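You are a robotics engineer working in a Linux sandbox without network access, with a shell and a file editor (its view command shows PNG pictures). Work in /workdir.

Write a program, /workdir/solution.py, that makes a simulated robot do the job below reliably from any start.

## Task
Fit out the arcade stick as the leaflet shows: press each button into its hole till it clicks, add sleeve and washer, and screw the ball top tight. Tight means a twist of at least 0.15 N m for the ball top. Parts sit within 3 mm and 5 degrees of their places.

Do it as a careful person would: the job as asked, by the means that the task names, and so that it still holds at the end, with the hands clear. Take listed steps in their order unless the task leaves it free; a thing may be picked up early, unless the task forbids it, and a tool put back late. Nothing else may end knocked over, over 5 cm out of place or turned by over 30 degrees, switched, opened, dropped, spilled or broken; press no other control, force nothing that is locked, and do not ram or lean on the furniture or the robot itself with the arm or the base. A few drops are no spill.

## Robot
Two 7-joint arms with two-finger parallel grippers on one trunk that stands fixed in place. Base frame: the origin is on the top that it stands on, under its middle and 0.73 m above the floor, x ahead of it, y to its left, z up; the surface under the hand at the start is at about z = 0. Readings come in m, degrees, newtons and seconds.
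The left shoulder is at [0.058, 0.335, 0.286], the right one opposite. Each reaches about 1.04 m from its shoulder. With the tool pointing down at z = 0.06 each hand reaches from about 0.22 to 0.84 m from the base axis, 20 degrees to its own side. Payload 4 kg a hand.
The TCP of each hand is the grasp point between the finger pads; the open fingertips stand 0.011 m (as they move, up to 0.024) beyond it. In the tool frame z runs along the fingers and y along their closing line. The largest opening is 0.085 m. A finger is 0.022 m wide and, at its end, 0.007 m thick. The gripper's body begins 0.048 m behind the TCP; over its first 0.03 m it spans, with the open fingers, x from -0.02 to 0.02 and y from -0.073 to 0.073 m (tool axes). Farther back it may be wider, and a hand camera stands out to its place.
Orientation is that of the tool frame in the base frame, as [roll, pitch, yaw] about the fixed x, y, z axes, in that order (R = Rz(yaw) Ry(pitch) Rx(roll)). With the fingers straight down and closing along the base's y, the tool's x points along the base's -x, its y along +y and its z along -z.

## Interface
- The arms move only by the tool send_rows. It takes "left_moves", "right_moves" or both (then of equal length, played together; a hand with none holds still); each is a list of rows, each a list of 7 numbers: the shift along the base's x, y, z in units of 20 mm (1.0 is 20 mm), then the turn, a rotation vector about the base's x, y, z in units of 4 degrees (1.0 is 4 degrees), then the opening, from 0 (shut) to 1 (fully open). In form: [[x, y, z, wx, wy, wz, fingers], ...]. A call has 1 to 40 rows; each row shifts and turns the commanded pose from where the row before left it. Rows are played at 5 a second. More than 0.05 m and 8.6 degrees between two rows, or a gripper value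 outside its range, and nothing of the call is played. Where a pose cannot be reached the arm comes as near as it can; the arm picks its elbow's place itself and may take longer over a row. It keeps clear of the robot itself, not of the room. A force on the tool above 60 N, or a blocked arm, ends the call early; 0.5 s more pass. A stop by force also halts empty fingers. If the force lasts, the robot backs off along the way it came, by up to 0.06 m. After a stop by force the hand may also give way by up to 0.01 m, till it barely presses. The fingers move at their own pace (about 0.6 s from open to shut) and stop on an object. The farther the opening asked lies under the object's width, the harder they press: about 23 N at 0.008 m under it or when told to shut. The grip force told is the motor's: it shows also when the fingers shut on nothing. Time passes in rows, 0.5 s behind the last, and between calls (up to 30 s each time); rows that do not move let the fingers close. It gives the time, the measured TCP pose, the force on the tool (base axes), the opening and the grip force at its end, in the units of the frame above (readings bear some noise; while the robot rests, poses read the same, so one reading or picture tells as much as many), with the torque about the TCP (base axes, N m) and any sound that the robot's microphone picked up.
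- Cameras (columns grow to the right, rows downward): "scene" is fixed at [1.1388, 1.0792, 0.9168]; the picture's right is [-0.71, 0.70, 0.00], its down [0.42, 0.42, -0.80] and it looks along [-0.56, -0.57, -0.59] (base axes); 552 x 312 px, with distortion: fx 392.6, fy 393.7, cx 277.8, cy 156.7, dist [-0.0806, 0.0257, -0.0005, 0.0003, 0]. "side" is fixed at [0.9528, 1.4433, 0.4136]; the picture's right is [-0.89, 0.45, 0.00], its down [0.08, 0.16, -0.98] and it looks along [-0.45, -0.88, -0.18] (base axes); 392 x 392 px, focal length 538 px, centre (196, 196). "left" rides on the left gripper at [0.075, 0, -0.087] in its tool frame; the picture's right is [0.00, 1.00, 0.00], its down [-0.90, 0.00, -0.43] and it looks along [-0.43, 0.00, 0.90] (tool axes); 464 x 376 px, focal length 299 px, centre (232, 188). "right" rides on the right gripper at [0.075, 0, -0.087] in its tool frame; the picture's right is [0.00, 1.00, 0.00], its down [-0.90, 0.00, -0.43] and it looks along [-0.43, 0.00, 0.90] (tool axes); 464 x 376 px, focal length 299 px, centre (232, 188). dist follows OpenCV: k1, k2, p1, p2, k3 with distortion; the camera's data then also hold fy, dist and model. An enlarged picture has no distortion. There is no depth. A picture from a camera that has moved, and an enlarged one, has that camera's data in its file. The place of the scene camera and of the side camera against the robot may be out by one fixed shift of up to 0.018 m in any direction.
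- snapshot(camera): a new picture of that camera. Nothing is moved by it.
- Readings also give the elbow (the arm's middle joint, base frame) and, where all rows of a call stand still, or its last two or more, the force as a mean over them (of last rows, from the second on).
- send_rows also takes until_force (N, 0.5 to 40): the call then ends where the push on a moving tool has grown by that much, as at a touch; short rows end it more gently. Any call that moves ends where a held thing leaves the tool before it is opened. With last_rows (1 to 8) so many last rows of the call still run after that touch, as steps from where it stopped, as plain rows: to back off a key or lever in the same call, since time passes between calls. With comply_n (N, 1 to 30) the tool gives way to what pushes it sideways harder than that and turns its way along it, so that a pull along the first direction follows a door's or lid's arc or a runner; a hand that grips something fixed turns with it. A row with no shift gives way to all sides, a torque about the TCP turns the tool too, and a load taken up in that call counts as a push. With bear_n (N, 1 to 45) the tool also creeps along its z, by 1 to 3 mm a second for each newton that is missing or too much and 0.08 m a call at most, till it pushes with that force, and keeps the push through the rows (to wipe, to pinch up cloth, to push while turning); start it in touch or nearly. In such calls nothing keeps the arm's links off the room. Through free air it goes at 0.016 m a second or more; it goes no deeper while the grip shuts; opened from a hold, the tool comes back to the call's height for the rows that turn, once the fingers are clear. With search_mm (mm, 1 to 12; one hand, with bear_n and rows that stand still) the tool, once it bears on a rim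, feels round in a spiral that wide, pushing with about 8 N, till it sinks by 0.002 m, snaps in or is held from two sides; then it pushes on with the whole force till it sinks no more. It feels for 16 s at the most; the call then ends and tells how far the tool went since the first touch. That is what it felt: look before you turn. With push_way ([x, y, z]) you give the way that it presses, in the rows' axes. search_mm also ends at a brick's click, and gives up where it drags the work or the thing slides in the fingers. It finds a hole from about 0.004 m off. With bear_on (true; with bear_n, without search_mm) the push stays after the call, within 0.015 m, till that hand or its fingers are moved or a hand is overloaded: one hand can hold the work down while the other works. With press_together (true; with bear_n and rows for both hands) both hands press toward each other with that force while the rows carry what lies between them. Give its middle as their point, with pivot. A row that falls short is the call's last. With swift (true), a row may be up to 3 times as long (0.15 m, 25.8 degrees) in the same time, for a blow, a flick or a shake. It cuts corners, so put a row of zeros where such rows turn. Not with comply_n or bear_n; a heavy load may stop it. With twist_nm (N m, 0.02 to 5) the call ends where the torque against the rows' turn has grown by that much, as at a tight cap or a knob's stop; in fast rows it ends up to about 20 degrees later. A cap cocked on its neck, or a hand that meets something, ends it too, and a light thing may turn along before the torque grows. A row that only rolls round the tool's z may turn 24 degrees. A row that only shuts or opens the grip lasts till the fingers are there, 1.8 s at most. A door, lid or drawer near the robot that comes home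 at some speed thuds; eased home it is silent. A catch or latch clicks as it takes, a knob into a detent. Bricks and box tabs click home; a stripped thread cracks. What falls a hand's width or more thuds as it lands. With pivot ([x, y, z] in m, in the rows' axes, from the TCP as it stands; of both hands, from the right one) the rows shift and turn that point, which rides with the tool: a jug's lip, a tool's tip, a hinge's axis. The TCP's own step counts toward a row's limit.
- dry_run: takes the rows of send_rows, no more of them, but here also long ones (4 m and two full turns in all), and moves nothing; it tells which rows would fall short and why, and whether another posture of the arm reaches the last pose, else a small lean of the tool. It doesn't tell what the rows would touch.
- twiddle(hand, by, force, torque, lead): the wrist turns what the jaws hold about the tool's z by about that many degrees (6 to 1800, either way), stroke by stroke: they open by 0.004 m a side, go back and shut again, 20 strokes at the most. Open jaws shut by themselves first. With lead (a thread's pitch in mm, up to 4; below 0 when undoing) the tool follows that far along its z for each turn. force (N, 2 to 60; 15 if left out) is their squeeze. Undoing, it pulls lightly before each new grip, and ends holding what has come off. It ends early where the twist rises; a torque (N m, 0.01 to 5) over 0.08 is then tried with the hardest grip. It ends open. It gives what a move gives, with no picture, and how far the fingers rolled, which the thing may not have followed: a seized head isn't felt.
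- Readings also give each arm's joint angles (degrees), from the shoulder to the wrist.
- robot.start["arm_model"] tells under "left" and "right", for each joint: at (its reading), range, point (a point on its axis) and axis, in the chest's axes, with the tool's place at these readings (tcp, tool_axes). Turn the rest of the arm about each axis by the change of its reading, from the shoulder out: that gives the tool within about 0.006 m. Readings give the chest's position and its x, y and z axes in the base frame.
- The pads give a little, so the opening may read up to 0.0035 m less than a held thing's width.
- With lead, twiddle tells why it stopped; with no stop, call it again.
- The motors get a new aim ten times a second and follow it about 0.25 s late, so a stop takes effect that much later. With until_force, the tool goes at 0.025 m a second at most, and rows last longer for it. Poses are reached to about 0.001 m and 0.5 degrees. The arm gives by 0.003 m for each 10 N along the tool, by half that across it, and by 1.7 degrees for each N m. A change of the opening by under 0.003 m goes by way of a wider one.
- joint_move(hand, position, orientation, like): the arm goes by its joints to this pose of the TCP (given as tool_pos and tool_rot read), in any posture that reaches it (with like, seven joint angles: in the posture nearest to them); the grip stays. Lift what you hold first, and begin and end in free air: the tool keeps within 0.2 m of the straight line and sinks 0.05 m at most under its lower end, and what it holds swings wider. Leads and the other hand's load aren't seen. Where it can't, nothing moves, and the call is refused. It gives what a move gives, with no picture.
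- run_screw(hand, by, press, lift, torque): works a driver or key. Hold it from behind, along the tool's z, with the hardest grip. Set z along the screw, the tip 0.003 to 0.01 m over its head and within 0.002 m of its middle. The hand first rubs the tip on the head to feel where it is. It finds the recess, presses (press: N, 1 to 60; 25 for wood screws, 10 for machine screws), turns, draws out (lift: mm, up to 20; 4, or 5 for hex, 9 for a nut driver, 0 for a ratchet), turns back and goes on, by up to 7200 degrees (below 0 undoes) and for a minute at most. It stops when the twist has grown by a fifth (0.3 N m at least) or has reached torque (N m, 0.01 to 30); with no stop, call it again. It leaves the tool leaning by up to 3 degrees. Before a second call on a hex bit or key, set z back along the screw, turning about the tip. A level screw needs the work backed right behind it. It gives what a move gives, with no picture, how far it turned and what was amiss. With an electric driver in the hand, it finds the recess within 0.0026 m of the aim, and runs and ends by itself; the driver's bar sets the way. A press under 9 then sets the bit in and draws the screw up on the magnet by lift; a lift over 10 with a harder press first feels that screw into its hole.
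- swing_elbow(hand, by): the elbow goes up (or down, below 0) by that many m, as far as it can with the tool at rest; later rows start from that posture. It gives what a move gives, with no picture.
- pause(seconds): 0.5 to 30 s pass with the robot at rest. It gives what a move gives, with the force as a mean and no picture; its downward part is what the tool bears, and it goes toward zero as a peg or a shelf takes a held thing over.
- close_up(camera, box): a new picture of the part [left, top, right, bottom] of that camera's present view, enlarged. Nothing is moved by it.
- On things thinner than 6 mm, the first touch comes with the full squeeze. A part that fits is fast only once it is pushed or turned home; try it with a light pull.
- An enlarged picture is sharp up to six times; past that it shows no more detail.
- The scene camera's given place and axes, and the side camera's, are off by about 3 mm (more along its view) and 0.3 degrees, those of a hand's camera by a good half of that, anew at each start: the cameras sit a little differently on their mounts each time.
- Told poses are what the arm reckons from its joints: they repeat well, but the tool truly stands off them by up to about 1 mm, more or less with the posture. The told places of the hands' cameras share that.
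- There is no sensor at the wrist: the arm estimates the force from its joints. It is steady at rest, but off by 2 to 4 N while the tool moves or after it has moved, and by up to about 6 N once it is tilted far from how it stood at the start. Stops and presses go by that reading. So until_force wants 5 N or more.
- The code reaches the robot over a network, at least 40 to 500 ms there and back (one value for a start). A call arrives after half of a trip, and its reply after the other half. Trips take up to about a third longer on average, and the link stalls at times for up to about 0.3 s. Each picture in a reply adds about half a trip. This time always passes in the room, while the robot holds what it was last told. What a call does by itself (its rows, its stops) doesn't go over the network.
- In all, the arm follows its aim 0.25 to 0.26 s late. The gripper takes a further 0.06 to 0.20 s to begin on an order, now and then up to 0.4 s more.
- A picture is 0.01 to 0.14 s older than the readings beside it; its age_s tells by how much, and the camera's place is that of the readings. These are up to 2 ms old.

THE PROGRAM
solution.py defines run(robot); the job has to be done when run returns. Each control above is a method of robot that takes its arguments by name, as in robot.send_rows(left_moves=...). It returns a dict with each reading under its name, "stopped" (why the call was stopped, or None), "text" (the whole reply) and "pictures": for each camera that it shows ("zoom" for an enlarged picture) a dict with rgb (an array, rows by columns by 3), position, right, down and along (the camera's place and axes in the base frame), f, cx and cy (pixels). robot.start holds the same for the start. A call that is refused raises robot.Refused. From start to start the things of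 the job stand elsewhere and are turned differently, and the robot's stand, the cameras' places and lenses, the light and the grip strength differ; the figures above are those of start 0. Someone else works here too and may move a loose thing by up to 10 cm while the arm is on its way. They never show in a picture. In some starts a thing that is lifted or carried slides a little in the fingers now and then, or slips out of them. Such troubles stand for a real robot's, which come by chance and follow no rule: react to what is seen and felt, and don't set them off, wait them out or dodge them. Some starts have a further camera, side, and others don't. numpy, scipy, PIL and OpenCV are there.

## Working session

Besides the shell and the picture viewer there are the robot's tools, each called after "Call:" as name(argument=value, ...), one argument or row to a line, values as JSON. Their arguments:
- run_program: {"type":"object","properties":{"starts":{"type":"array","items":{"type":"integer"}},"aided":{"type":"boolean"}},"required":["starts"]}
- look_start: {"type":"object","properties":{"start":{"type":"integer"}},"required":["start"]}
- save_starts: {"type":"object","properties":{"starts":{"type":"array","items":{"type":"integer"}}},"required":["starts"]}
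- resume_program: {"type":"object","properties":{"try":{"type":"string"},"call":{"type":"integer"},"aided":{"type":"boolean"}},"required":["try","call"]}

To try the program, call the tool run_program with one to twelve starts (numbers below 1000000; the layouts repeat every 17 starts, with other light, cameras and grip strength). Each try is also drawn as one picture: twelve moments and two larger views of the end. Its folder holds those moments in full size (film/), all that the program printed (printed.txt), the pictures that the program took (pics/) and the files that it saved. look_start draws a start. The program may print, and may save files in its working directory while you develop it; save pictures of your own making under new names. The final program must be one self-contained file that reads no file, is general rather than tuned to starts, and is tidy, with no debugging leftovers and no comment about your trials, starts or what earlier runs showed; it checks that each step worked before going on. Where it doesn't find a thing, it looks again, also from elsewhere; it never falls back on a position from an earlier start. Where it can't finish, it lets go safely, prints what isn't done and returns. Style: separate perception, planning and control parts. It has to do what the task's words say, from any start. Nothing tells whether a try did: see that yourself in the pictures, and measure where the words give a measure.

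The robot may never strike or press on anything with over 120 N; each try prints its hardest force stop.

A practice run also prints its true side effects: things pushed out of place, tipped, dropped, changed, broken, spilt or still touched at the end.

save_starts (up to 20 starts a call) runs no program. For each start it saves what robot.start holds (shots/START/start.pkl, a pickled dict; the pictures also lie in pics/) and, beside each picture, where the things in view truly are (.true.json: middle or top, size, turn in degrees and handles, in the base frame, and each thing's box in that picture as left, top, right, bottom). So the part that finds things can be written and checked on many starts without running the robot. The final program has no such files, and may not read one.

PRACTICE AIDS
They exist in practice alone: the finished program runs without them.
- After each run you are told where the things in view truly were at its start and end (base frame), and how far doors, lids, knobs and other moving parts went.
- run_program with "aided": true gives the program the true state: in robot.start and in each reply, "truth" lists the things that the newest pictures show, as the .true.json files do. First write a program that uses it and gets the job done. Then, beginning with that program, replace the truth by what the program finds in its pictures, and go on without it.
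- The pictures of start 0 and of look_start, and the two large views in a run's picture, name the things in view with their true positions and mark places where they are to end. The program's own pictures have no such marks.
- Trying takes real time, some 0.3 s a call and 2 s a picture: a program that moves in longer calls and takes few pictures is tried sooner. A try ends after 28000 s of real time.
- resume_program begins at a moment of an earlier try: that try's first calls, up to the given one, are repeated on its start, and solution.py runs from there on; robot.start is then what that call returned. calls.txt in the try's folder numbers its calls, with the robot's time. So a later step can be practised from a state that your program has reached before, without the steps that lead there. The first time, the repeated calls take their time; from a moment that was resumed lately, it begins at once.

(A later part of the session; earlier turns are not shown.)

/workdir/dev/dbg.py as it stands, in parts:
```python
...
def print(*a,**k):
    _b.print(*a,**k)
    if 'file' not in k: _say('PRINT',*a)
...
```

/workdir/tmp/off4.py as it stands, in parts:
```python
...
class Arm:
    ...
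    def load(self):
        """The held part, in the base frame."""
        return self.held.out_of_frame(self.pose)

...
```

Call:
run_program(
  starts=[5,7,8,9],
  aided=true,
)

```text
start 5: the program ran to its end; ended at 99 s after 52 calls; force stops 0; side effects: none; picture: runs/019_start5/film.png
truly, at the start (base frame, m): arcade stick case middle [0.54, 0.379, 0.05], turned 1.0 degrees; shaft sleeve middle [0.395, -0.023, 0.022], turned 127.0 degrees; dust washer middle [0.457, 0.111, 0.016], turned -135.0 degrees; small start button middle [0.44, 0.038, 0.022], turned 130.0 degrees; red push button middle [0.253, 0.156, 0.022], turned 32.0 degrees; yellow push button middle [0.324, 0.136, 0.022], turned 104.0 degrees; green push button middle [0.362, 0.212, 0.022], turned -39.0 degrees; blue push button middle [0.285, 0.081, 0.022], turned -79.0 degrees; white push button middle [0.204, 0.245, 0.016], turned 44.0 degrees; blue push button middle [0.144, 0.191, 0.016], turned 39.0 degrees; red push button middle [0.276, 0.252, 0.022], turned 134.0 degrees; yellow push button middle [0.338, -0.096, 0.022], turned 135.0 degrees; ball top middle [0.24, 0.016, 0.023], turned -130.0 degrees; orange t-shirt middle [0.19, -0.143, 0.032], its own corners (two of the hem, then the upper outer ends) [[0.137, -0.202, 0.001], [0.182, -0.145, 0.001], [0.294, -0.178, 0.001], [0.097, -0.128, 0.001]], the middle of its top edge [0.265, -0.1, 0.005], 20% lying open; project mat middle [0.484, 0.251, 0.008], turned -135.0 degrees
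truly, at the end (base frame, m): arcade stick case middle [0.54, 0.379, 0.05], turned 1.0 degrees; shaft sleeve middle [0.395, -0.023, 0.022], turned 127.0 degrees; dust washer middle [0.591, 0.312, 0.061], turned -102.0 degrees; small start button middle [0.44, 0.038, 0.022], turned 130.0 degrees; red push button middle [0.253, 0.156, 0.022], turned 32.0 degrees; yellow push button middle [0.324, 0.136, 0.022], turned 104.0 degrees; green push button middle [0.362, 0.212, 0.022], turned -39.0 degrees; blue push button middle [0.285, 0.081, 0.022], turned -79.0 degrees; white push button middle [0.204, 0.245, 0.016], turned 44.0 degrees; blue push button middle [0.144, 0.191, 0.016], turned 39.0 degrees; red push button middle [0.276, 0.252, 0.022], turned 134.0 degrees; yellow push button middle [0.338, -0.096, 0.022], turned 135.0 degrees; ball top middle [0.24, 0.016, 0.023], turned -130.0 degrees; project mat middle [0.484, 0.251, 0.008], turned -135.0 degrees; arcade stick leaflet middle [0.656, 0.037, 0.133], turned -135.0 degrees; orange t-shirt middle [0.19, -0.143, 0.032], its own corners (two of the hem, then the upper outer ends) [[0.137, -0.202, 0.001], [0.182, -0.145, 0.001], [0.294, -0.178, 0.001], [0.097, -0.128, 0.001]], the middle of its top edge [0.265, -0.1, 0.005], 20% lying open
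RES panel 0 0.035 FAIL touched True closed (0.0353, 1.0, [0.6, -0.5, 6.1], array([0.7, 0.4, 3.2])) lifted 0.0353 0.0 [-1.7 -0.8 87.3] 2 
RES panel 0.0014 0.033 FAIL touched True closed (0.0333, 0.2, [1.7, 0.1, 4.5], array([0.7, 0.2, 3.6])) lifted 0.0333 0.1 [-0.4  1.  87. ] 2 
setback the hand did not get where it was sent
calls 52 t 98.6

start 7: the program ran to its end; ended at 113 s after 58 calls; force stops 0; side effects: none; picture: runs/019_start7/film.png
truly, at the start (base frame, m): arcade stick case middle [0.561, 0.286, 0.05], turned -145.0 degrees; shaft sleeve middle [0.414, 0.031, 0.022], turned 44.0 degrees; dust washer middle [0.422, 0.076, 0.016], turned -135.0 degrees; small start button middle [0.332, 0.095, 0.022], turned 161.0 degrees; red push button middle [0.209, 0.062, 0.022], turned 73.0 degrees; yellow push button middle [0.293, 0.163, 0.022], turned -141.0 degrees; green push button middle [0.325, 0.303, 0.022], turned 16.0 degrees; blue push button middle [0.195, 0.287, 0.016], turned -82.0 degrees; white push button middle [0.142, 0.111, 0.022], turned 114.0 degrees; blue push button middle [0.302, -0.033, 0.022], turned 46.0 degrees; red push button middle [0.223, 0.145, 0.022], turned 98.0 degrees; yellow push button middle [0.366, -0.063, 0.022], turned 38.0 degrees; ball top middle [0.163, 0.211, 0.016], turned 57.0 degrees; orange t-shirt middle [0.155, -0.179, 0.032], its own corners (two of the hem, then the upper outer ends) [[0.102, -0.238, 0.001], [0.147, -0.181, 0.001], [0.259, -0.213, 0.001], [0.062, -0.163, 0.001]], the middle of its top edge [0.23, -0.135, 0.005], 20% lying open; project mat middle [0.449, 0.216, 0.008], turned -135.0 degrees; arcade stick leaflet middle [0.644, 0.015, 0.133], turned -135.0 degrees
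truly, at the end (base frame, m): arcade stick case middle [0.561, 0.286, 0.05], turned -145.0 degrees; shaft sleeve middle [0.414, 0.031, 0.022], turned 44.0 degrees; dust washer middle [0.471, 0.311, 0.059], turned -60.0 degrees; small start button middle [0.332, 0.095, 0.022], turned 161.0 degrees; red push button middle [0.209, 0.062, 0.022], turned 73.0 degrees; yellow push button middle [0.293, 0.163, 0.022], turned -141.0 degrees; green push button middle [0.325, 0.303, 0.022], turned 16.0 degrees; blue push button middle [0.195, 0.287, 0.016], turned -82.0 degrees; white push button middle [0.142, 0.111, 0.022], turned 114.0 degrees; blue push button middle [0.302, -0.033, 0.022], turned 46.0 degrees; red push button middle [0.223, 0.145, 0.022], turned 98.0 degrees; yellow push button middle [0.366, -0.063, 0.022], turned 38.0 degrees; ball top middle [0.163, 0.211, 0.016], turned 57.0 degrees; project mat middle [0.449, 0.216, 0.008], turned -135.0 degrees; orange t-shirt middle [0.155, -0.179, 0.032], its own corners (two of the hem, then the upper outer ends) [[0.102, -0.238, 0.001], [0.147, -0.181, 0.001], [0.259, -0.213, 0.001], [0.062, -0.163, 0.001]], the middle of its top edge [0.23, -0.135, 0.005], 20% lying open; arcade stick leaflet middle [0.644, 0.015, 0.133], turned -135.0 degrees
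RES panel 0 0.035 OK touched True closed (0.036, 3.1, [-0.4, 0.8, 5.3], array([ 0.7, -0.1,  2.3])) lifted 0.036 2.2 [-0.5  0.8 22.4] 0 
RES panel 0.0014 0.033 OK touched True closed (0.036, 10.6, [-0.5, 0.3, 2.9], array([ 0. , -0.2,  2. ])) lifted 0.036 10.6 [ 0.4  0.9 22.6] 0 
setback the hand did not get where it was sent
calls 58 t 113.3

start 8: the program ran to its end; ended at 102 s after 51 calls; force stops 0; side effects: none; picture: runs/019_start8/film.png
truly, at the start (base frame, m): arcade stick case middle [0.504, 0.362, 0.05], turned -117.0 degrees; shaft sleeve middle [0.226, 0.338, 0.016], turned 85.0 degrees; dust washer middle [0.457, 0.111, 0.016], turned -135.0 degrees; small start button middle [0.419, -0.094, 0.016], turned 40.0 degrees; red push button middle [0.249, 0.124, 0.022], turned -21.0 degrees; yellow push button middle [0.185, 0.156, 0.022], turned 174.0 degrees; green push button middle [0.361, 0.105, 0.022], turned -80.0 degrees; blue push button middle [0.192, 0.306, 0.016], turned -114.0 degrees; white push button middle [0.335, 0.233, 0.022], turned 154.0 degrees; blue push button middle [0.458, 0.03, 0.022], turned 80.0 degrees; red push button middle [0.38, 0.181, 0.022], turned -3.0 degrees; yellow push button middle [0.375, -0.023, 0.022], turned 3.0 degrees; ball top middle [0.193, 0.042, 0.023], turned -33.0 degrees; orange t-shirt middle [0.19, -0.143, 0.032], its own corners (two of the hem, then the upper outer ends) [[0.137, -0.202, 0.001], [0.182, -0.145, 0.001], [0.294, -0.178, 0.001], [0.097, -0.128, 0.001]], the middle of its top edge [0.265, -0.1, 0.005], 20% lying open; project mat middle [0.484, 0.251, 0.008], turned -135.0 degrees
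truly, at the end (base frame, m): arcade stick case middle [0.504, 0.362, 0.05], turned -117.0 degrees; shaft sleeve middle [0.226, 0.338, 0.016], turned 85.0 degrees; dust washer middle [0.426, 0.36, 0.058], turned -107.0 degrees; small start button middle [0.419, -0.094, 0.016], turned 40.0 degrees; red push button middle [0.249, 0.124, 0.022], turned -21.0 degrees; yellow push button middle [0.185, 0.156, 0.022], turned 174.0 degrees; green push button middle [0.361, 0.105, 0.022], turned -80.0 degrees; blue push button middle [0.192, 0.306, 0.016], turned -114.0 degrees; white push button middle [0.335, 0.233, 0.022], turned 154.0 degrees; blue push button middle [0.458, 0.03, 0.022], turned 80.0 degrees; red push button middle [0.38, 0.181, 0.022], turned -3.0 degrees; yellow push button middle [0.375, -0.023, 0.022], turned 3.0 degrees; ball top middle [0.193, 0.042, 0.023], turned -33.0 degrees; project mat middle [0.484, 0.251, 0.008], turned -135.0 degrees; orange t-shirt middle [0.19, -0.143, 0.032], its own corners (two of the hem, then the upper outer ends) [[0.137, -0.202, 0.001], [0.182, -0.145, 0.001], [0.294, -0.178, 0.001], [0.097, -0.128, 0.001]], the middle of its top edge [0.265, -0.1, 0.005], 20% lying open; arcade stick leaflet middle [0.676, 0.059, 0.133], turned -135.0 degrees
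RES panel 0 0.035 FAIL touched True closed (0.0347, 0.6, [-0.9, -1.4, 7.2], array([ 0.8, -0.8,  2.9])) lifted 0.0343 0.0 [ 1.4 -0.1 87.6] 2 
RES panel 0.0014 0.033 FAIL touched True closed (0.0327, 0.3, [1.2, 0.2, 4.5], array([ 1.1, -0.2,  3.2])) lifted 0.0323 0.1 [ 1.7  0.1 88. ] 2 
setback the hand did not get where it was sent
calls 51 t 101.6

start 9: the program ran to its end; ended at 66 s after 36 calls; force stops 0; side effects: none; picture: runs/019_start9/film.png
truly, at the start (base frame, m): arcade stick case middle [0.514, 0.359, 0.05], turned -147.0 degrees; shaft sleeve middle [0.107, 0.07, 0.022], turned 100.0 degrees; dust washer middle [0.422, 0.076, 0.016], turned -135.0 degrees; small start button middle [0.402, -0.004, 0.022], turned 167.0 degrees; red push button middle [0.2, -0.009, 0.022], turned 51.0 degrees; yellow push button middle [0.359, 0.086, 0.022], turned 52.0 degrees; green push button middle [0.227, 0.122, 0.022], turned -130.0 degrees; blue push button middle [0.292, 0.218, 0.022], turned 53.0 degrees; white push button middle [0.203, 0.217, 0.019], turned 114.0 degrees; blue push button middle [0.311, 0.163, 0.022], turned 40.0 degrees; red push button middle [0.221, 0.333, 0.016], turned 16.0 degrees; yellow push button middle [0.346, -0.106, 0.022], turned 87.0 degrees; ball top middle [0.292, 0.097, 0.023], turned 48.0 degrees; orange t-shirt middle [0.155, -0.179, 0.032], its own corners (two of the hem, then the upper outer ends) [[0.102, -0.238, 0.001], [0.147, -0.181, 0.001], [0.259, -0.213, 0.001], [0.062, -0.163, 0.001]], the middle of its top edge [0.23, -0.135, 0.005], 20% lying open; project mat middle [0.449, 0.216, 0.008], turned -135.0 degrees; arcade stick leaflet middle [0.654, 0.024, 0.133], turned -135.0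 degrees
truly, at the end (base frame, m): arcade stick case middle [0.514, 0.359, 0.05], turned -147.0 degrees; shaft sleeve middle [0.107, 0.07, 0.022], turned 100.0 degrees; dust washer middle [0.436, 0.39, 0.059], turned -114.0 degrees; small start button middle [0.402, -0.004, 0.022], turned 167.0 degrees; red push button middle [0.2, -0.009, 0.022], turned 51.0 degrees; yellow push button middle [0.359, 0.086, 0.022], turned 52.0 degrees; green push button middle [0.227, 0.122, 0.022], turned -130.0 degrees; blue push button middle [0.292, 0.218, 0.022], turned 53.0 degrees; white push button middle [0.203, 0.217, 0.019], turned 114.0 degrees; blue push button middle [0.311, 0.163, 0.022], turned 40.0 degrees; red push button middle [0.221, 0.333, 0.016], turned 16.0 degrees; yellow push button middle [0.346, -0.106, 0.022], turned 87.0 degrees; ball top middle [0.292, 0.097, 0.023], turned 48.0 degrees; project mat middle [0.449, 0.216, 0.008], turned -135.0 degrees; orange t-shirt middle [0.155, -0.179, 0.032], its own corners (two of the hem, then the upper outer ends) [[0.102, -0.238, 0.001], [0.147, -0.181, 0.001], [0.259, -0.213, 0.001], [0.062, -0.163, 0.001]], the middle of its top edge [0.23, -0.135, 0.005], 20% lying open; arcade stick leaflet middle [0.654, 0.024, 0.133], turned -135.0 degrees
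setback the hand did not get where it was sent
calls 36 t 65.8
```

```bash
cd /workdir; for s in 5 8 9 7; do echo == $s; grep -v "snapshot\|close_up" runs/019_start$s/calls.log | sed 's/ q \[[^]]*\]//; s/  */ /g' | tail -28 | cut -c1-260; done
```

```text
== 5
26 send_rows l t 46.2 [0.5913, 0.3132, 0.0911] [180.0, 0.1, 0.1] F [0.7, -0.5, 0.1] gap 0.0389 {'until_force': 7.0} 
27 send_rows l t 48.9 [0.5912, 0.3131, 0.0808] [180.0, 0.1, 0.1] F [0.1, 0.6, 0.8] gap 0.0389 {'until_force': 5.0} stopped in row 10 (left hand): TOUCH
28 send_rows l t 50.4 [0.5912, 0.3131, 0.0808] [180.0, 0.1, 0.1] F [0.4, 0.4, 0.5] gap 0.0552 
29 send_rows l t 52.5 [0.5912, 0.3128, 0.149] [180.0, 0.0, 0.1] F [1.4, -0.8, 0.3] gap 0.0552 
 # identify washer [592. 313. 62.] -> washer [591.1 314.1 61.1] ax [-0.015 0.013 1. ] tilt 1.1 sc 0.52 | err [1.1 1.1 0.1] true tilt 2
31 send_rows l t 54.5 [0.5912, 0.3128, 0.1486] [180.0, 0.1, 0.1] F [1.5, 0.2, 0.1] gap 0.0493 
32 send_rows l t 57.8 [0.5919, 0.3141, 0.0863] [180.0, 0.1, 0.1] F [0.9, -0.7, 0.8] gap 0.0493 {'until_force': 7.0} 
33 send_rows l t 60.8 [0.5917, 0.3139, 0.0793] [180.0, 0.1, 0.1] F [1.1, -0.9, 1.1] gap 0.0493 {'until_force': 6.0} stopped in row 12 (left hand): TOUCH
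34 send_rows l t 66.9 [0.5924, 0.3143, 0.0825] [180.0, -0.1, 0.1] F [0.6, -0.5, 6.1] gap 0.0353 
35 send_rows l t 69.5 [0.5917, 0.3142, 0.1483] [180.0, 0.0, 0.1] F [0.9, -0.3, -0.6] gap 0.0353 
 # PRINT RES panel 0 0.035 FAIL touched True closed (0.0353, 1.0, [0.6, -0.5, 6.1], array([0.7, 0.4, 3.2])) lifted 0.0353 0.0 [-1.7 -0.8 87.3] 2 
37 send_rows l t 71.4 [0.5917, 0.3142, 0.148] [180.0, 0.0, 0.1] F [1.1, -0.4, -0.8] gap 0.0552 
 # identify washer [590. 315. 62.] -> washer [590.5 316.1 61.4] ax [-0.023 0.013 1. ] tilt 1.5 sc 0.53 | err [0.5 1.1 0.4] true tilt 2
39 send_rows l t 73.5 [0.5917, 0.3142, 0.1479] [180.0, 0.0, 0.1] F [1.2, -1.3, -1.1] gap 0.0493 
40 send_rows l t 76.9 [0.59, 0.3158, 0.086] [180.0, 0.1, 0.1] F [1.4, -0.9, 0.7] gap 0.0493 {'until_force': 7.0} 
41 send_rows l t 79.9 [0.5906, 0.3152, 0.0795] [180.0, 0.0, 0.1] F [1.2, -0.5, 1.0] gap 0.0493 {'until_force': 6.0} stopped in row 12 (left hand): TOUCH
42 send_rows l t 81.0 [0.5904, 0.3153, 0.0805] [180.0, 0.0, 0.1] F [1.9, -0.2, 0.2] gap 0.0493 
43 send_rows l t 82.4 [0.5913, 0.3154, 0.0831] [179.9, -0.2, 0.1] F [1.7, 0.1, 4.5] gap 0.0333 
44 send_rows l t 85.1 [0.5904, 0.3152, 0.148] [179.9, 0.0, 0.1] F [1.4, 1.0, -0.2] gap 0.0333 
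 # PRINT RES panel 0.0014 0.033 FAIL touched True closed (0.0333, 0.2, [1.7, 0.1, 4.5], array([0.7, 0.2, 3.6])) lifted 0.0333 0.1 [-0.4 1. 87. ] 2 
46 send_rows l t 87.0 [0.5903, 0.3152, 0.148] [-180.0, 0.0, 0.1] F [1.3, 1.0, -0.9] gap 0.0552 
 # identify washer [590. 314. 62.] -> washer [590.6 315.2 61.4] ax [-0.026 0.023 0.999] tilt 2.0 sc 0.52 | err [0.6 1.2 0.4] true tilt 2
48 send_rows l t 89.2 [0.5903, 0.3152, 0.148] [-180.0, 0.0, 0.1] F [1.3, 1.0, -0.8] gap 0.0493 
49 send_rows l t 92.5 [0.5899, 0.3156, 0.0868] [-180.0, 0.1, 0.1] F [1.1, -0.9, 0.2] gap 0.0493 {'until_force': 7.0} 
50 send_rows l t 95.6 [0.5904, 0.3158, 0.0794] [-180.0, 0.0, 0.1] F [-0.1, -0.6, 1.7] gap 0.0493 {'until_force': 6.0} stopped in row 12 (left hand): TOUCH
51 send_rows l t 97.4 [0.5915, 0.3161, 0.0837] [-180.0, -0.3, 0.1] F [1.4, -0.5, 8.9] gap 0.0 
52 send_rows l t 98.6 [0.5896, 0.3159, 0.0907] [-180.0, -0.2, 0.1] F [1.3, -0.6, 1.3] gap 0.0 stopped in row 3 (left hand): the held thing left the tool; the commanded pose is now the measured one
 # PRINT setback the hand did not get where it was sent
== 8
25 send_rows l t 50.3 [0.42, 0.3488, 0.0877] [-180.0, 0.3, -30.0] F [0.5, -0.5, -0.2] gap 0.0389 {'until_force': 7.0} 
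26 send_rows l t 52.8 [0.4201, 0.3494, 0.0806] [-180.0, 0.3, -30.0] F [0.2, 0.1, 1.0] gap 0.0389 {'until_force': 5.0} stopped in row 8 (left hand): TOUCH
27 send_rows l t 54.6 [0.4202, 0.3494, 0.0806] [-180.0, 0.2, -30.0] F [0.5, -0.4, -0.1] gap 0.0554 
28 send_rows l t 56.9 [0.4199, 0.3489, 0.1458] [-180.0, 0.2, -30.0] F [0.5, -0.8, -1.2] gap 0.0554 
 # identify washer [420. 349. 59.] -> washer [420.9 351.1 59.1] ax [-0.001 0.04 0.999] tilt 2.3 sc 0.69 | err [-0.1 1.1 1.1] true tilt 2
30 send_rows l t 59.5 [0.4199, 0.3489, 0.1456] [-180.0, 0.3, -30.0] F [0.6, -0.6, -1.1] gap 0.0495 
31 send_rows l t 63.0 [0.4214, 0.3512, 0.0833] [-180.0, 0.3, -30.0] F [0.2, -0.2, -0.5] gap 0.0495 {'until_force': 7.0} 
32 send_rows l t 65.5 [0.4214, 0.3517, 0.079] [179.9, 0.3, -30.0] F [-0.1, 0.4, 0.9] gap 0.0495 {'until_force': 6.0} stopped in row 8 (left hand): TOUCH
33 send_rows l t 67.2 [0.4222, 0.3509, 0.0819] [179.9, 0.1, -30.1] F [-0.9, -1.4, 7.2] gap 0.0347 
34 send_rows l t 70.0 [0.4211, 0.3514, 0.1456] [-180.0, 0.3, -30.0] F [0.6, 0.9, -2.4] gap 0.0343 
 # PRINT RES panel 0 0.035 FAIL touched True closed (0.0347, 0.6, [-0.9, -1.4, 7.2], array([ 0.8, -0.8, 2.9])) lifted 0.0343 0.0 [ 1.4 -0.1 87.6] 2 
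36 send_rows l t 72.5 [0.4211, 0.3513, 0.1453] [-180.0, 0.3, -30.0] F [0.6, 0.6, -2.3] gap 0.0554 
 # identify washer [422. 351. 59.] -> washer [421.4 352.2 58.8] ax [-0. 0.036 0.999] tilt 2.1 sc 0.67 | err [-0.6 1.2 0.8] true tilt 2
38 send_rows l t 75.1 [0.4211, 0.3513, 0.1453] [-180.0, 0.3, -30.0] F [0.5, 0.5, -1.9] gap 0.0485 
39 send_rows l t 78.5 [0.421, 0.3524, 0.0836] [179.9, 0.3, -30.0] F [1.5, 0.7, -0.8] gap 0.0485 {'until_force': 7.0} 
40 send_rows l t 81.3 [0.4212, 0.353, 0.079] [179.9, 0.3, -30.0] F [1.2, 1.4, -0.1] gap 0.0488 {'until_force': 6.0} stopped in row 10 (left hand): TOUCH
41 send_rows l t 82.6 [0.4215, 0.3529, 0.0802] [-180.0, 0.3, -30.0] F [1.5, 1.0, -1.5] gap 0.0485 
42 send_rows l t 84.3 [0.4223, 0.3528, 0.0822] [179.9, 0.2, -30.0] F [1.2, 0.2, 4.5] gap 0.0327 
43 send_rows l t 87.1 [0.421, 0.3527, 0.146] [-180.0, 0.3, -30.0] F [1.0, 0.0, -2.3] gap 0.0323 
 # PRINT RES panel 0.0014 0.033 FAIL touched True closed (0.0327, 0.3, [1.2, 0.2, 4.5], array([ 1.1, -0.2, 3.2])) lifted 0.0323 0.1 [ 1.7 0.1 88. ] 2 
45 send_rows l t 89.6 [0.421, 0.3526, 0.1457] [179.9, 0.3, -30.0] F [0.8, 0.3, -1.9] gap 0.0545 
 # identify washer [422. 352. 59.] -> washer [421.4 353.2 59. ] ax [-0.012 0.026 1. ] tilt 1.6 sc 0.67 | err [-0.6 1.2 1. ] true tilt 2
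47 send_rows l t 92.2 [0.4209, 0.3526, 0.1457] [179.9, 0.3, -30.0] F [0.6, 0.1, -1.8] gap 0.0485 
48 send_rows l t 95.6 [0.4211, 0.3527, 0.083] [179.9, 0.3, -30.1] F [0.2, -0.2, 0.4] gap 0.0485 {'until_force': 7.0} 
49 send_rows l t 98.1 [0.4217, 0.353, 0.0791] [179.9, 0.3, -30.0] F [-1.1, 0.2, 1.1] gap 0.0488 {'until_force': 6.0} stopped in row 8 (left hand): TOUCH
50 send_rows l t 100.2 [0.422, 0.3514, 0.0829] [-179.9, -0.4, -30.0] F [-1.4, -3.2, 8.7] gap 0.0 
51 send_rows l t 101.6 [0.4217, 0.3526, 0.0906] [-179.9, 0.0, -29.8] F [0.9, 0.4, -0.8] gap 0.0 stopped in row 3 (left hand): the held thing left the tool; the commanded pose is now the measured one
 # PRINT setback the hand did not get where it was sent
== 9
11 joint_move l t 22.6 [0.4221, 0.0756, 0.1306] [-180.0, 0.1, -80.0] F [-0.5, -0.1, 0.4] gap 0.0851 
12 send_rows l t 23.7 [0.4221, 0.0761, 0.1304] [179.8, 0.0, -80.0] F [-0.4, -0.5, 0.3] gap 0.0851 
 # identify washer [422. 76. 16.] -> washer [422. 76.4 15.5] ax [ 0.003 -0.009 1. ] tilt 0.6 sc 0.75 | err [ 0. 0.4 -0.5] true tilt 0
 # identify sleeve [378. 71. 20.] -> None 
 # plan_pick washer [422. 76.4 15.5] ax [0. 0. 1.] tilt 0.0 sc 0.75 lean<= 20 -> ('cost 1.4 clear 5.6', 'lean', 0, 'low', np.False_) cpu 0.3
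16 joint_move l t 27.3 [0.4221, 0.0761, 0.1305] [179.8, 0.0, -80.0] F [-0.4, -0.7, 0.4] gap 0.0851 
17 send_rows l t 28.4 [0.4219, 0.0762, 0.1306] [179.8, 0.0, -80.0] F [-0.5, -0.4, 0.5] gap 0.0851 
 # >> pick 
18 send_rows l t 30.2 [0.4219, 0.0762, 0.1306] [179.9, 0.0, -80.0] F [-0.3, -1.0, 0.3] gap 0.0493 
19 send_rows l t 34.6 [0.4217, 0.0762, 0.0373] [-179.7, 0.0, -80.0] F [-0.5, -0.5, 0.2] gap 0.0493 {'until_force': 7.0} 
20 send_rows l t 36.1 [0.422, 0.0761, 0.0349] [-179.7, 0.0, -79.9] F [-0.3, -0.4, 0.3] gap 0.0493 {'until_force': 6.0} 
21 send_rows l t 37.6 [0.4223, 0.0761, 0.0348] [-179.7, 0.0, -79.9] F [-0.2, -0.1, 0.5] gap 0.0381 
22 send_rows l t 40.9 [0.4218, 0.0766, 0.1302] [179.9, -0.1, -80.0] F [0.1, -0.2, -0.7] gap 0.0381 
 # held washer [ 0. 0. 19.1] ax [ 0. 0. -1.] tilt 180.0 sc 0.00 -> washer [ 0.1 0. 19.2] ax [ 0.007 -0.002 -1. ] tilt 179.6 sc 0.85 | err [-0.2 0.5 -0. ] true tilt 0
24 send_rows l t 42.6 [0.4223, 0.0765, 0.1461] [180.0, -0.1, -80.0] F [-0.8, 0.5, -0.8] gap 0.0381 
25 joint_move l t 45.3 [0.4341, 0.3891, 0.1462] [-179.9, 0.0, -59.8] F [0.3, 0.0, 0.2] gap 0.0381 
26 send_rows l t 46.4 [0.4344, 0.3888, 0.1461] [-179.9, 0.0, -59.9] F [0.3, 0.3, 0.1] gap 0.0381 
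27 send_rows l t 49.5 [0.4342, 0.3887, 0.0881] [-179.9, 0.0, -59.9] F [-0.8, -0.4, 1.7] gap 0.0381 {'until_force': 7.0} 
28 send_rows l t 51.8 [0.4339, 0.3892, 0.0811] [-180.0, 0.0, -59.9] F [-1.3, -0.6, 1.2] gap 0.0381 {'until_force': 5.0} stopped in row 8 (left hand): TOUCH
29 send_rows l t 53.4 [0.4341, 0.3892, 0.0811] [-179.9, 0.0, -59.9] F [-1.4, -0.2, 0.8] gap 0.0552 
30 send_rows l t 55.5 [0.434, 0.3886, 0.1458] [-179.9, 0.0, -59.9] F [-1.0, -0.7, -0.4] gap 0.0552 
 # identify washer [434. 389. 59.] -> washer [433.9 390.2 58.2] ax [ 0.007 -0.009 1. ] tilt 0.6 sc 0.69 | err [-0.1 1.2 -0.8] true tilt 0
32 send_rows l t 57.7 [0.4341, 0.3886, 0.1458] [-179.9, 0.0, -59.9] F [-1.0, -0.5, -0.5] gap 0.0493 
33 send_rows l t 61.0 [0.4342, 0.3899, 0.0833] [-180.0, 0.0, -59.9] F [0.7, -0.5, 1.6] gap 0.0493 {'until_force': 7.0} 
34 send_rows l t 63.1 [0.4345, 0.3901, 0.0796] [-180.0, 0.0, -59.9] F [-0.3, -0.1, 1.4] gap 0.0493 {'until_force': 6.0} stopped in row 7 (left hand): TOUCH
35 send_rows l t 64.6 [0.4347, 0.3902, 0.0816] [-179.7, 0.0, -59.9] F [-2.0, -0.6, 6.2] gap 0.0367 
36 send_rows l t 65.8 [0.4346, 0.3898, 0.0881] [180.0, 0.0, -59.9] F [0.0, -0.2, -0.3] gap 0.0352 stopped in row 3 (left hand): the held thing left the tool; the commanded pose is now the measured one
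 # PRINT setback the hand did not get where it was sent
== 7
32 send_rows l t 63.8 [0.4796, 0.3153, 0.0844] [-179.8, 0.0, -59.9] F [1.6, -0.7, 1.6] gap 0.0488 {'until_force': 7.0} 
33 send_rows l t 66.5 [0.4796, 0.3152, 0.0793] [-179.9, 0.0, -59.9] F [0.5, -0.6, 1.7] gap 0.0492 {'until_force': 6.0} stopped in row 10 (left hand): TOUCH
34 send_rows l t 68.0 [0.4803, 0.3151, 0.0816] [-179.9, 0.0, -59.9] F [-0.4, 0.8, 5.3] gap 0.036 
35 send_rows l t 70.7 [0.4799, 0.3149, 0.1464] [-179.9, 0.0, -59.9] F [0.5, 0.4, -1.4] gap 0.036 
 # PRINT RES panel 0 0.035 OK touched True closed (0.036, 3.1, [-0.4, 0.8, 5.3], array([ 0.7, -0.1, 2.3])) lifted 0.036 2.2 [-0.5 0.8 22.4] 0 
37 send_rows l t 74.2 [0.48, 0.3157, 0.088] [-179.9, 0.0, -59.9] F [0.3, 0.4, -0.2] gap 0.036 {'until_force': 7.0} 
38 send_rows l t 76.3 [0.4798, 0.3154, 0.0817] [-179.9, 0.0, -59.9] F [0.4, -0.5, 1.3] gap 0.036 {'until_force': 5.0} stopped in row 7 (left hand): TOUCH
39 send_rows l t 77.8 [0.4798, 0.3155, 0.0817] [-179.9, 0.0, -59.9] F [1.1, 0.3, 0.4] gap 0.0548 
40 send_rows l t 80.0 [0.4798, 0.3152, 0.1463] [-179.9, 0.0, -59.9] F [-1.1, 0.1, 0.2] gap 0.0548 
 # identify washer [480. 314. 59.] -> washer [478.6 314.6 58.6] ax [ 0.004 -0.002 1. ] tilt 0.3 sc 0.60 | err [-0.4 -0.4 -0.4] true tilt 0
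42 send_rows l t 82.6 [0.4796, 0.3151, 0.146] [-179.9, 0.0, -59.9] F [-1.2, 0.4, 0.4] gap 0.0488 
43 send_rows l t 85.9 [0.478, 0.3152, 0.0833] [180.0, 0.0, -60.0] F [0.7, 0.5, 1.1] gap 0.0488 {'until_force': 7.0} 
44 send_rows l t 88.1 [0.4786, 0.3153, 0.0794] [-179.9, 0.0, -59.9] F [1.0, -0.5, 2.3] gap 0.0488 {'until_force': 6.0} stopped in row 7 (left hand): TOUCH
45 send_rows l t 89.2 [0.4785, 0.3153, 0.0806] [-179.9, 0.0, -59.9] F [0.2, 0.2, 1.1] gap 0.0488 
46 send_rows l t 91.2 [0.4786, 0.3151, 0.0814] [-179.8, 0.0, -59.9] F [-0.5, 0.3, 2.9] gap 0.036 
47 send_rows l t 94.0 [0.4785, 0.3148, 0.1456] [-179.9, 0.0, -60.0] F [1.3, 0.6, 0.7] gap 0.036 
 # PRINT RES panel 0.0014 0.033 OK touched True closed (0.036, 10.6, [-0.5, 0.3, 2.9], array([ 0. , -0.2, 2. ])) lifted 0.036 10.6 [ 0.4 0.9 22.6] 0 
49 send_rows l t 97.5 [0.4785, 0.3148, 0.0879] [-179.9, 0.0, -59.9] F [0.0, 0.0, 0.8] gap 0.0356 {'until_force': 7.0} 
50 send_rows l t 98.4 [0.4783, 0.3148, 0.0878] [-179.9, 0.0, -59.9] F [0.2, -0.1, 0.2] gap 0.0324 {'until_force': 5.0} stopped in row 1 (left hand): the held thing left the tool; the commanded pose is now the measured one
51 send_rows l t 100.2 [0.4783, 0.3148, 0.0877] [-179.9, 0.0, -59.9] F [-0.1, 0.0, 0.2] gap 0.0552 
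52 send_rows l t 102.1 [0.4795, 0.3139, 0.1455] [-179.8, 0.0, -59.9] F [1.5, 0.6, -0.8] gap 0.0552 
 # identify washer [479. 315. 59.] -> washer [479.7 315. 58.3] ax [ 0. -0.004 1. ] tilt 0.2 sc 0.61 | err [ 0.7 -0. -0.7] true tilt 0
54 send_rows l t 104.3 [0.4794, 0.3139, 0.1452] [-179.9, 0.0, -59.9] F [0.7, 0.6, -0.8] gap 0.0492 
55 send_rows l t 107.7 [0.479, 0.3153, 0.0835] [-179.9, 0.0, -60.0] F [0.3, -0.4, 0.9] gap 0.0492 {'until_force': 7.0} 
56 send_rows l t 110.3 [0.4797, 0.3152, 0.0793] [-179.9, 0.0, -59.9] F [0.8, -0.1, -0.3] gap 0.0492 {'until_force': 6.0} stopped in row 9 (left hand): TOUCH
57 send_rows l t 111.8 [0.4801, 0.3152, 0.0817] [-179.9, -0.2, -60.0] F [0.2, -0.7, 3.6] gap 0.0356 
58 send_rows l t 113.3 [0.4783, 0.3158, 0.0998] [-180.0, 0.0, -60.0] F [1.2, -0.1, 0.5] gap 0.0 stopped in row 5 (left hand): the held thing left the tool; the commanded pose is now the measured one
 # PRINT setback the hand did not get where it was sent
```

```bash
cd /workdir; for r in 019_start5 019_start8 019_start7 019_start9 018_start42 018_start51 017_start35 017_start36 017_start37 017_start40 017_start45 017_start46; do echo $r $(grep -m1 "mount" runs/$r/calls.log | cut -c1-120); python3 - $r <<'P'
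import pickle,sys
L=pickle.load(open(f'runs/{sys.argv[1]}/log.pkl','rb'))
print('     ',[{k:v for k,v in t.items() if k in('centre','tilt','foot_top_z')} for t in L['start']['truth'] if 'case' in t['name']], [(t['centre'],t['tilt']) for t in L['pics'][-1]['truth'] if t['name'] in('dust washer','shaft sleeve')])
P
done
```

```text
019_start5 # case [540.7 380.2 58.2] [-1.47 -0.98 0.81] moved [0.7 1.2 0.2] share 0.97 mount [-0.9 1.14 0.5 ] [-0.01 0.06
      [{'centre': [0.54, 0.379, 0.05], 'tilt': 2, 'foot_top_z': [0.002, 0.098]}] [([0.395, -0.023, 0.022], 0), ([0.59, 0.314, 0.061], 2)]
019_start8 # case [503.1 363.3 58.9] [ -0.09 -1.79 -116.56] moved [-0.9 1.3 0.9] share 0.96 mount [-0.88 2.02 5.28] [0.0
      [{'centre': [0.504, 0.362, 0.05], 'tilt': 2, 'foot_top_z': [0.002, 0.097]}] [([0.226, 0.338, 0.016], 0), ([0.422, 0.352, 0.058], 2)]
019_start7 # case [561. 285.6 58.1] [ 0.07 -0.12 -145.02] moved [ 0. -0.4 0.1] share 0.93 mount [-1.56 -0.47 -0.02] [-0.
      [{'centre': [0.561, 0.286, 0.05], 'tilt': 0, 'foot_top_z': [0.006, 0.093]}] [([0.414, 0.031, 0.022], 0), ([0.479, 0.315, 0.059], 0)]
019_start9 # case [513.4 359.7 58. ] [ 0.01 0.3 -146.59] moved [-0.6 0.7 -0. ] share 0.97 mount [ 0.51 -1.47 1.6 ] [ 0.
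      [{'centre': [0.514, 0.359, 0.05], 'tilt': 0, 'foot_top_z': [0.006, 0.093]}] [([0.107, 0.07, 0.022], 0), ([0.434, 0.389, 0.059], 0)]
018_start42 # case [503. 362.2 58.5] [ -0.01 -1.56 -116.4 ] moved [ 1.4 -1. -2. ] share 0.96 mount [0.86 0.28 1.93] [ 0.01
      [{'centre': [0.504, 0.362, 0.05], 'tilt': 2, 'foot_top_z': [0.002, 0.097]}] [([0.54, 0.437, 0.067], 2), ([0.245, 0.395, 0.001], 180)]
018_start51 # case [557.8 411.4 59.1] [ 0.04 0.16 -121.11] moved [0.8 1.5 3. ] share 0.97 mount [-0.19 -1.44 -2.51] [ 0.01
      [{'centre': [0.558, 0.412, 0.05], 'tilt': 0, 'foot_top_z': [0.006, 0.093]}] [([0.563, 0.51, 0.064], 90), ([0.654, 0.435, 0.059], 0)]
017_start35 # case [308.9 466.9 58.3] [-0.94 -1.72 54.94] moved [-0.1 -0.4 -0.8] share 0.97 mount [0.03 0.88 1.76] [ 0. -0.06
      [{'centre': [0.31, 0.466, 0.05], 'tilt': 2, 'foot_top_z': [0.001, 0.098]}] [([0.261, 0.4, 0.067], 2), ([0.26, 0.4, 0.058], 2)]
017_start36 # case [547.5 412.3 58.2] [ -0.05 -0.05 -117.79] moved [-1.6 -0.9 -1.8] share 0.92 mount [-0.31 0.42 2.06] [0.2
      [{'centre': [0.548, 0.412, 0.05], 'tilt': 0, 'foot_top_z': [0.006, 0.093]}] [([0.587, 0.485, 0.068], 0), ([0.587, 0.484, 0.059], 0)]
017_start37 # case [512.8 343.5 57.3] [ -0.03 0.31 -135.13] moved [-0.3 0.8 -2.4] share 0.93 mount [-0.67 -1.47 3.41] [ 0.
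      [{'centre': [0.513, 0.343, 0.05], 'tilt': 0, 'foot_top_z': [0.006, 0.093]}] [([0.193, 0.023, 0.016], 0), ([0.422, 0.146, 0.016], 0)]
017_start40 # case [334.8 356.3 58.2] [ -0.04 -0.14 101.28] moved [ 0.5 -0.8 -1.6] share 0.91 mount [1.12 0.92 1.83] [-0.11 0.
      [{'centre': [0.336, 0.356, 0.05], 'tilt': 0, 'foot_top_z': [0.006, 0.093]}] [([0.352, 0.276, 0.068], 0), ([0.352, 0.276, 0.059], 0)]
017_start45 # case [321. 230.5 58.1] [ 1.07 -0.78 -7.34] moved [-0.8 0.5 3.4] share 0.96 mount [-0.86 -0.19 -3.14] [ 0.08 -0.
      [{'centre': [0.32, 0.23, 0.05], 'tilt': 1, 'foot_top_z': [0.003, 0.097]}] [([0.238, 0.24, 0.067], 1), ([0.239, 0.241, 0.058], 1)]
017_start46 # case [294.3 284.1 58.6] [-1.39 -1.52 41.57] moved [ 1.2 -1.1 -0.1] share 0.94 mount [-1.19 -1.44 -0.05] [ 0.1 0.
      [{'centre': [0.294, 0.284, 0.05], 'tilt': 2, 'foot_top_z': [0.001, 0.098]}] [([0.232, 0.23, 0.067], 2), ([0.232, 0.23, 0.058], 2)]
```

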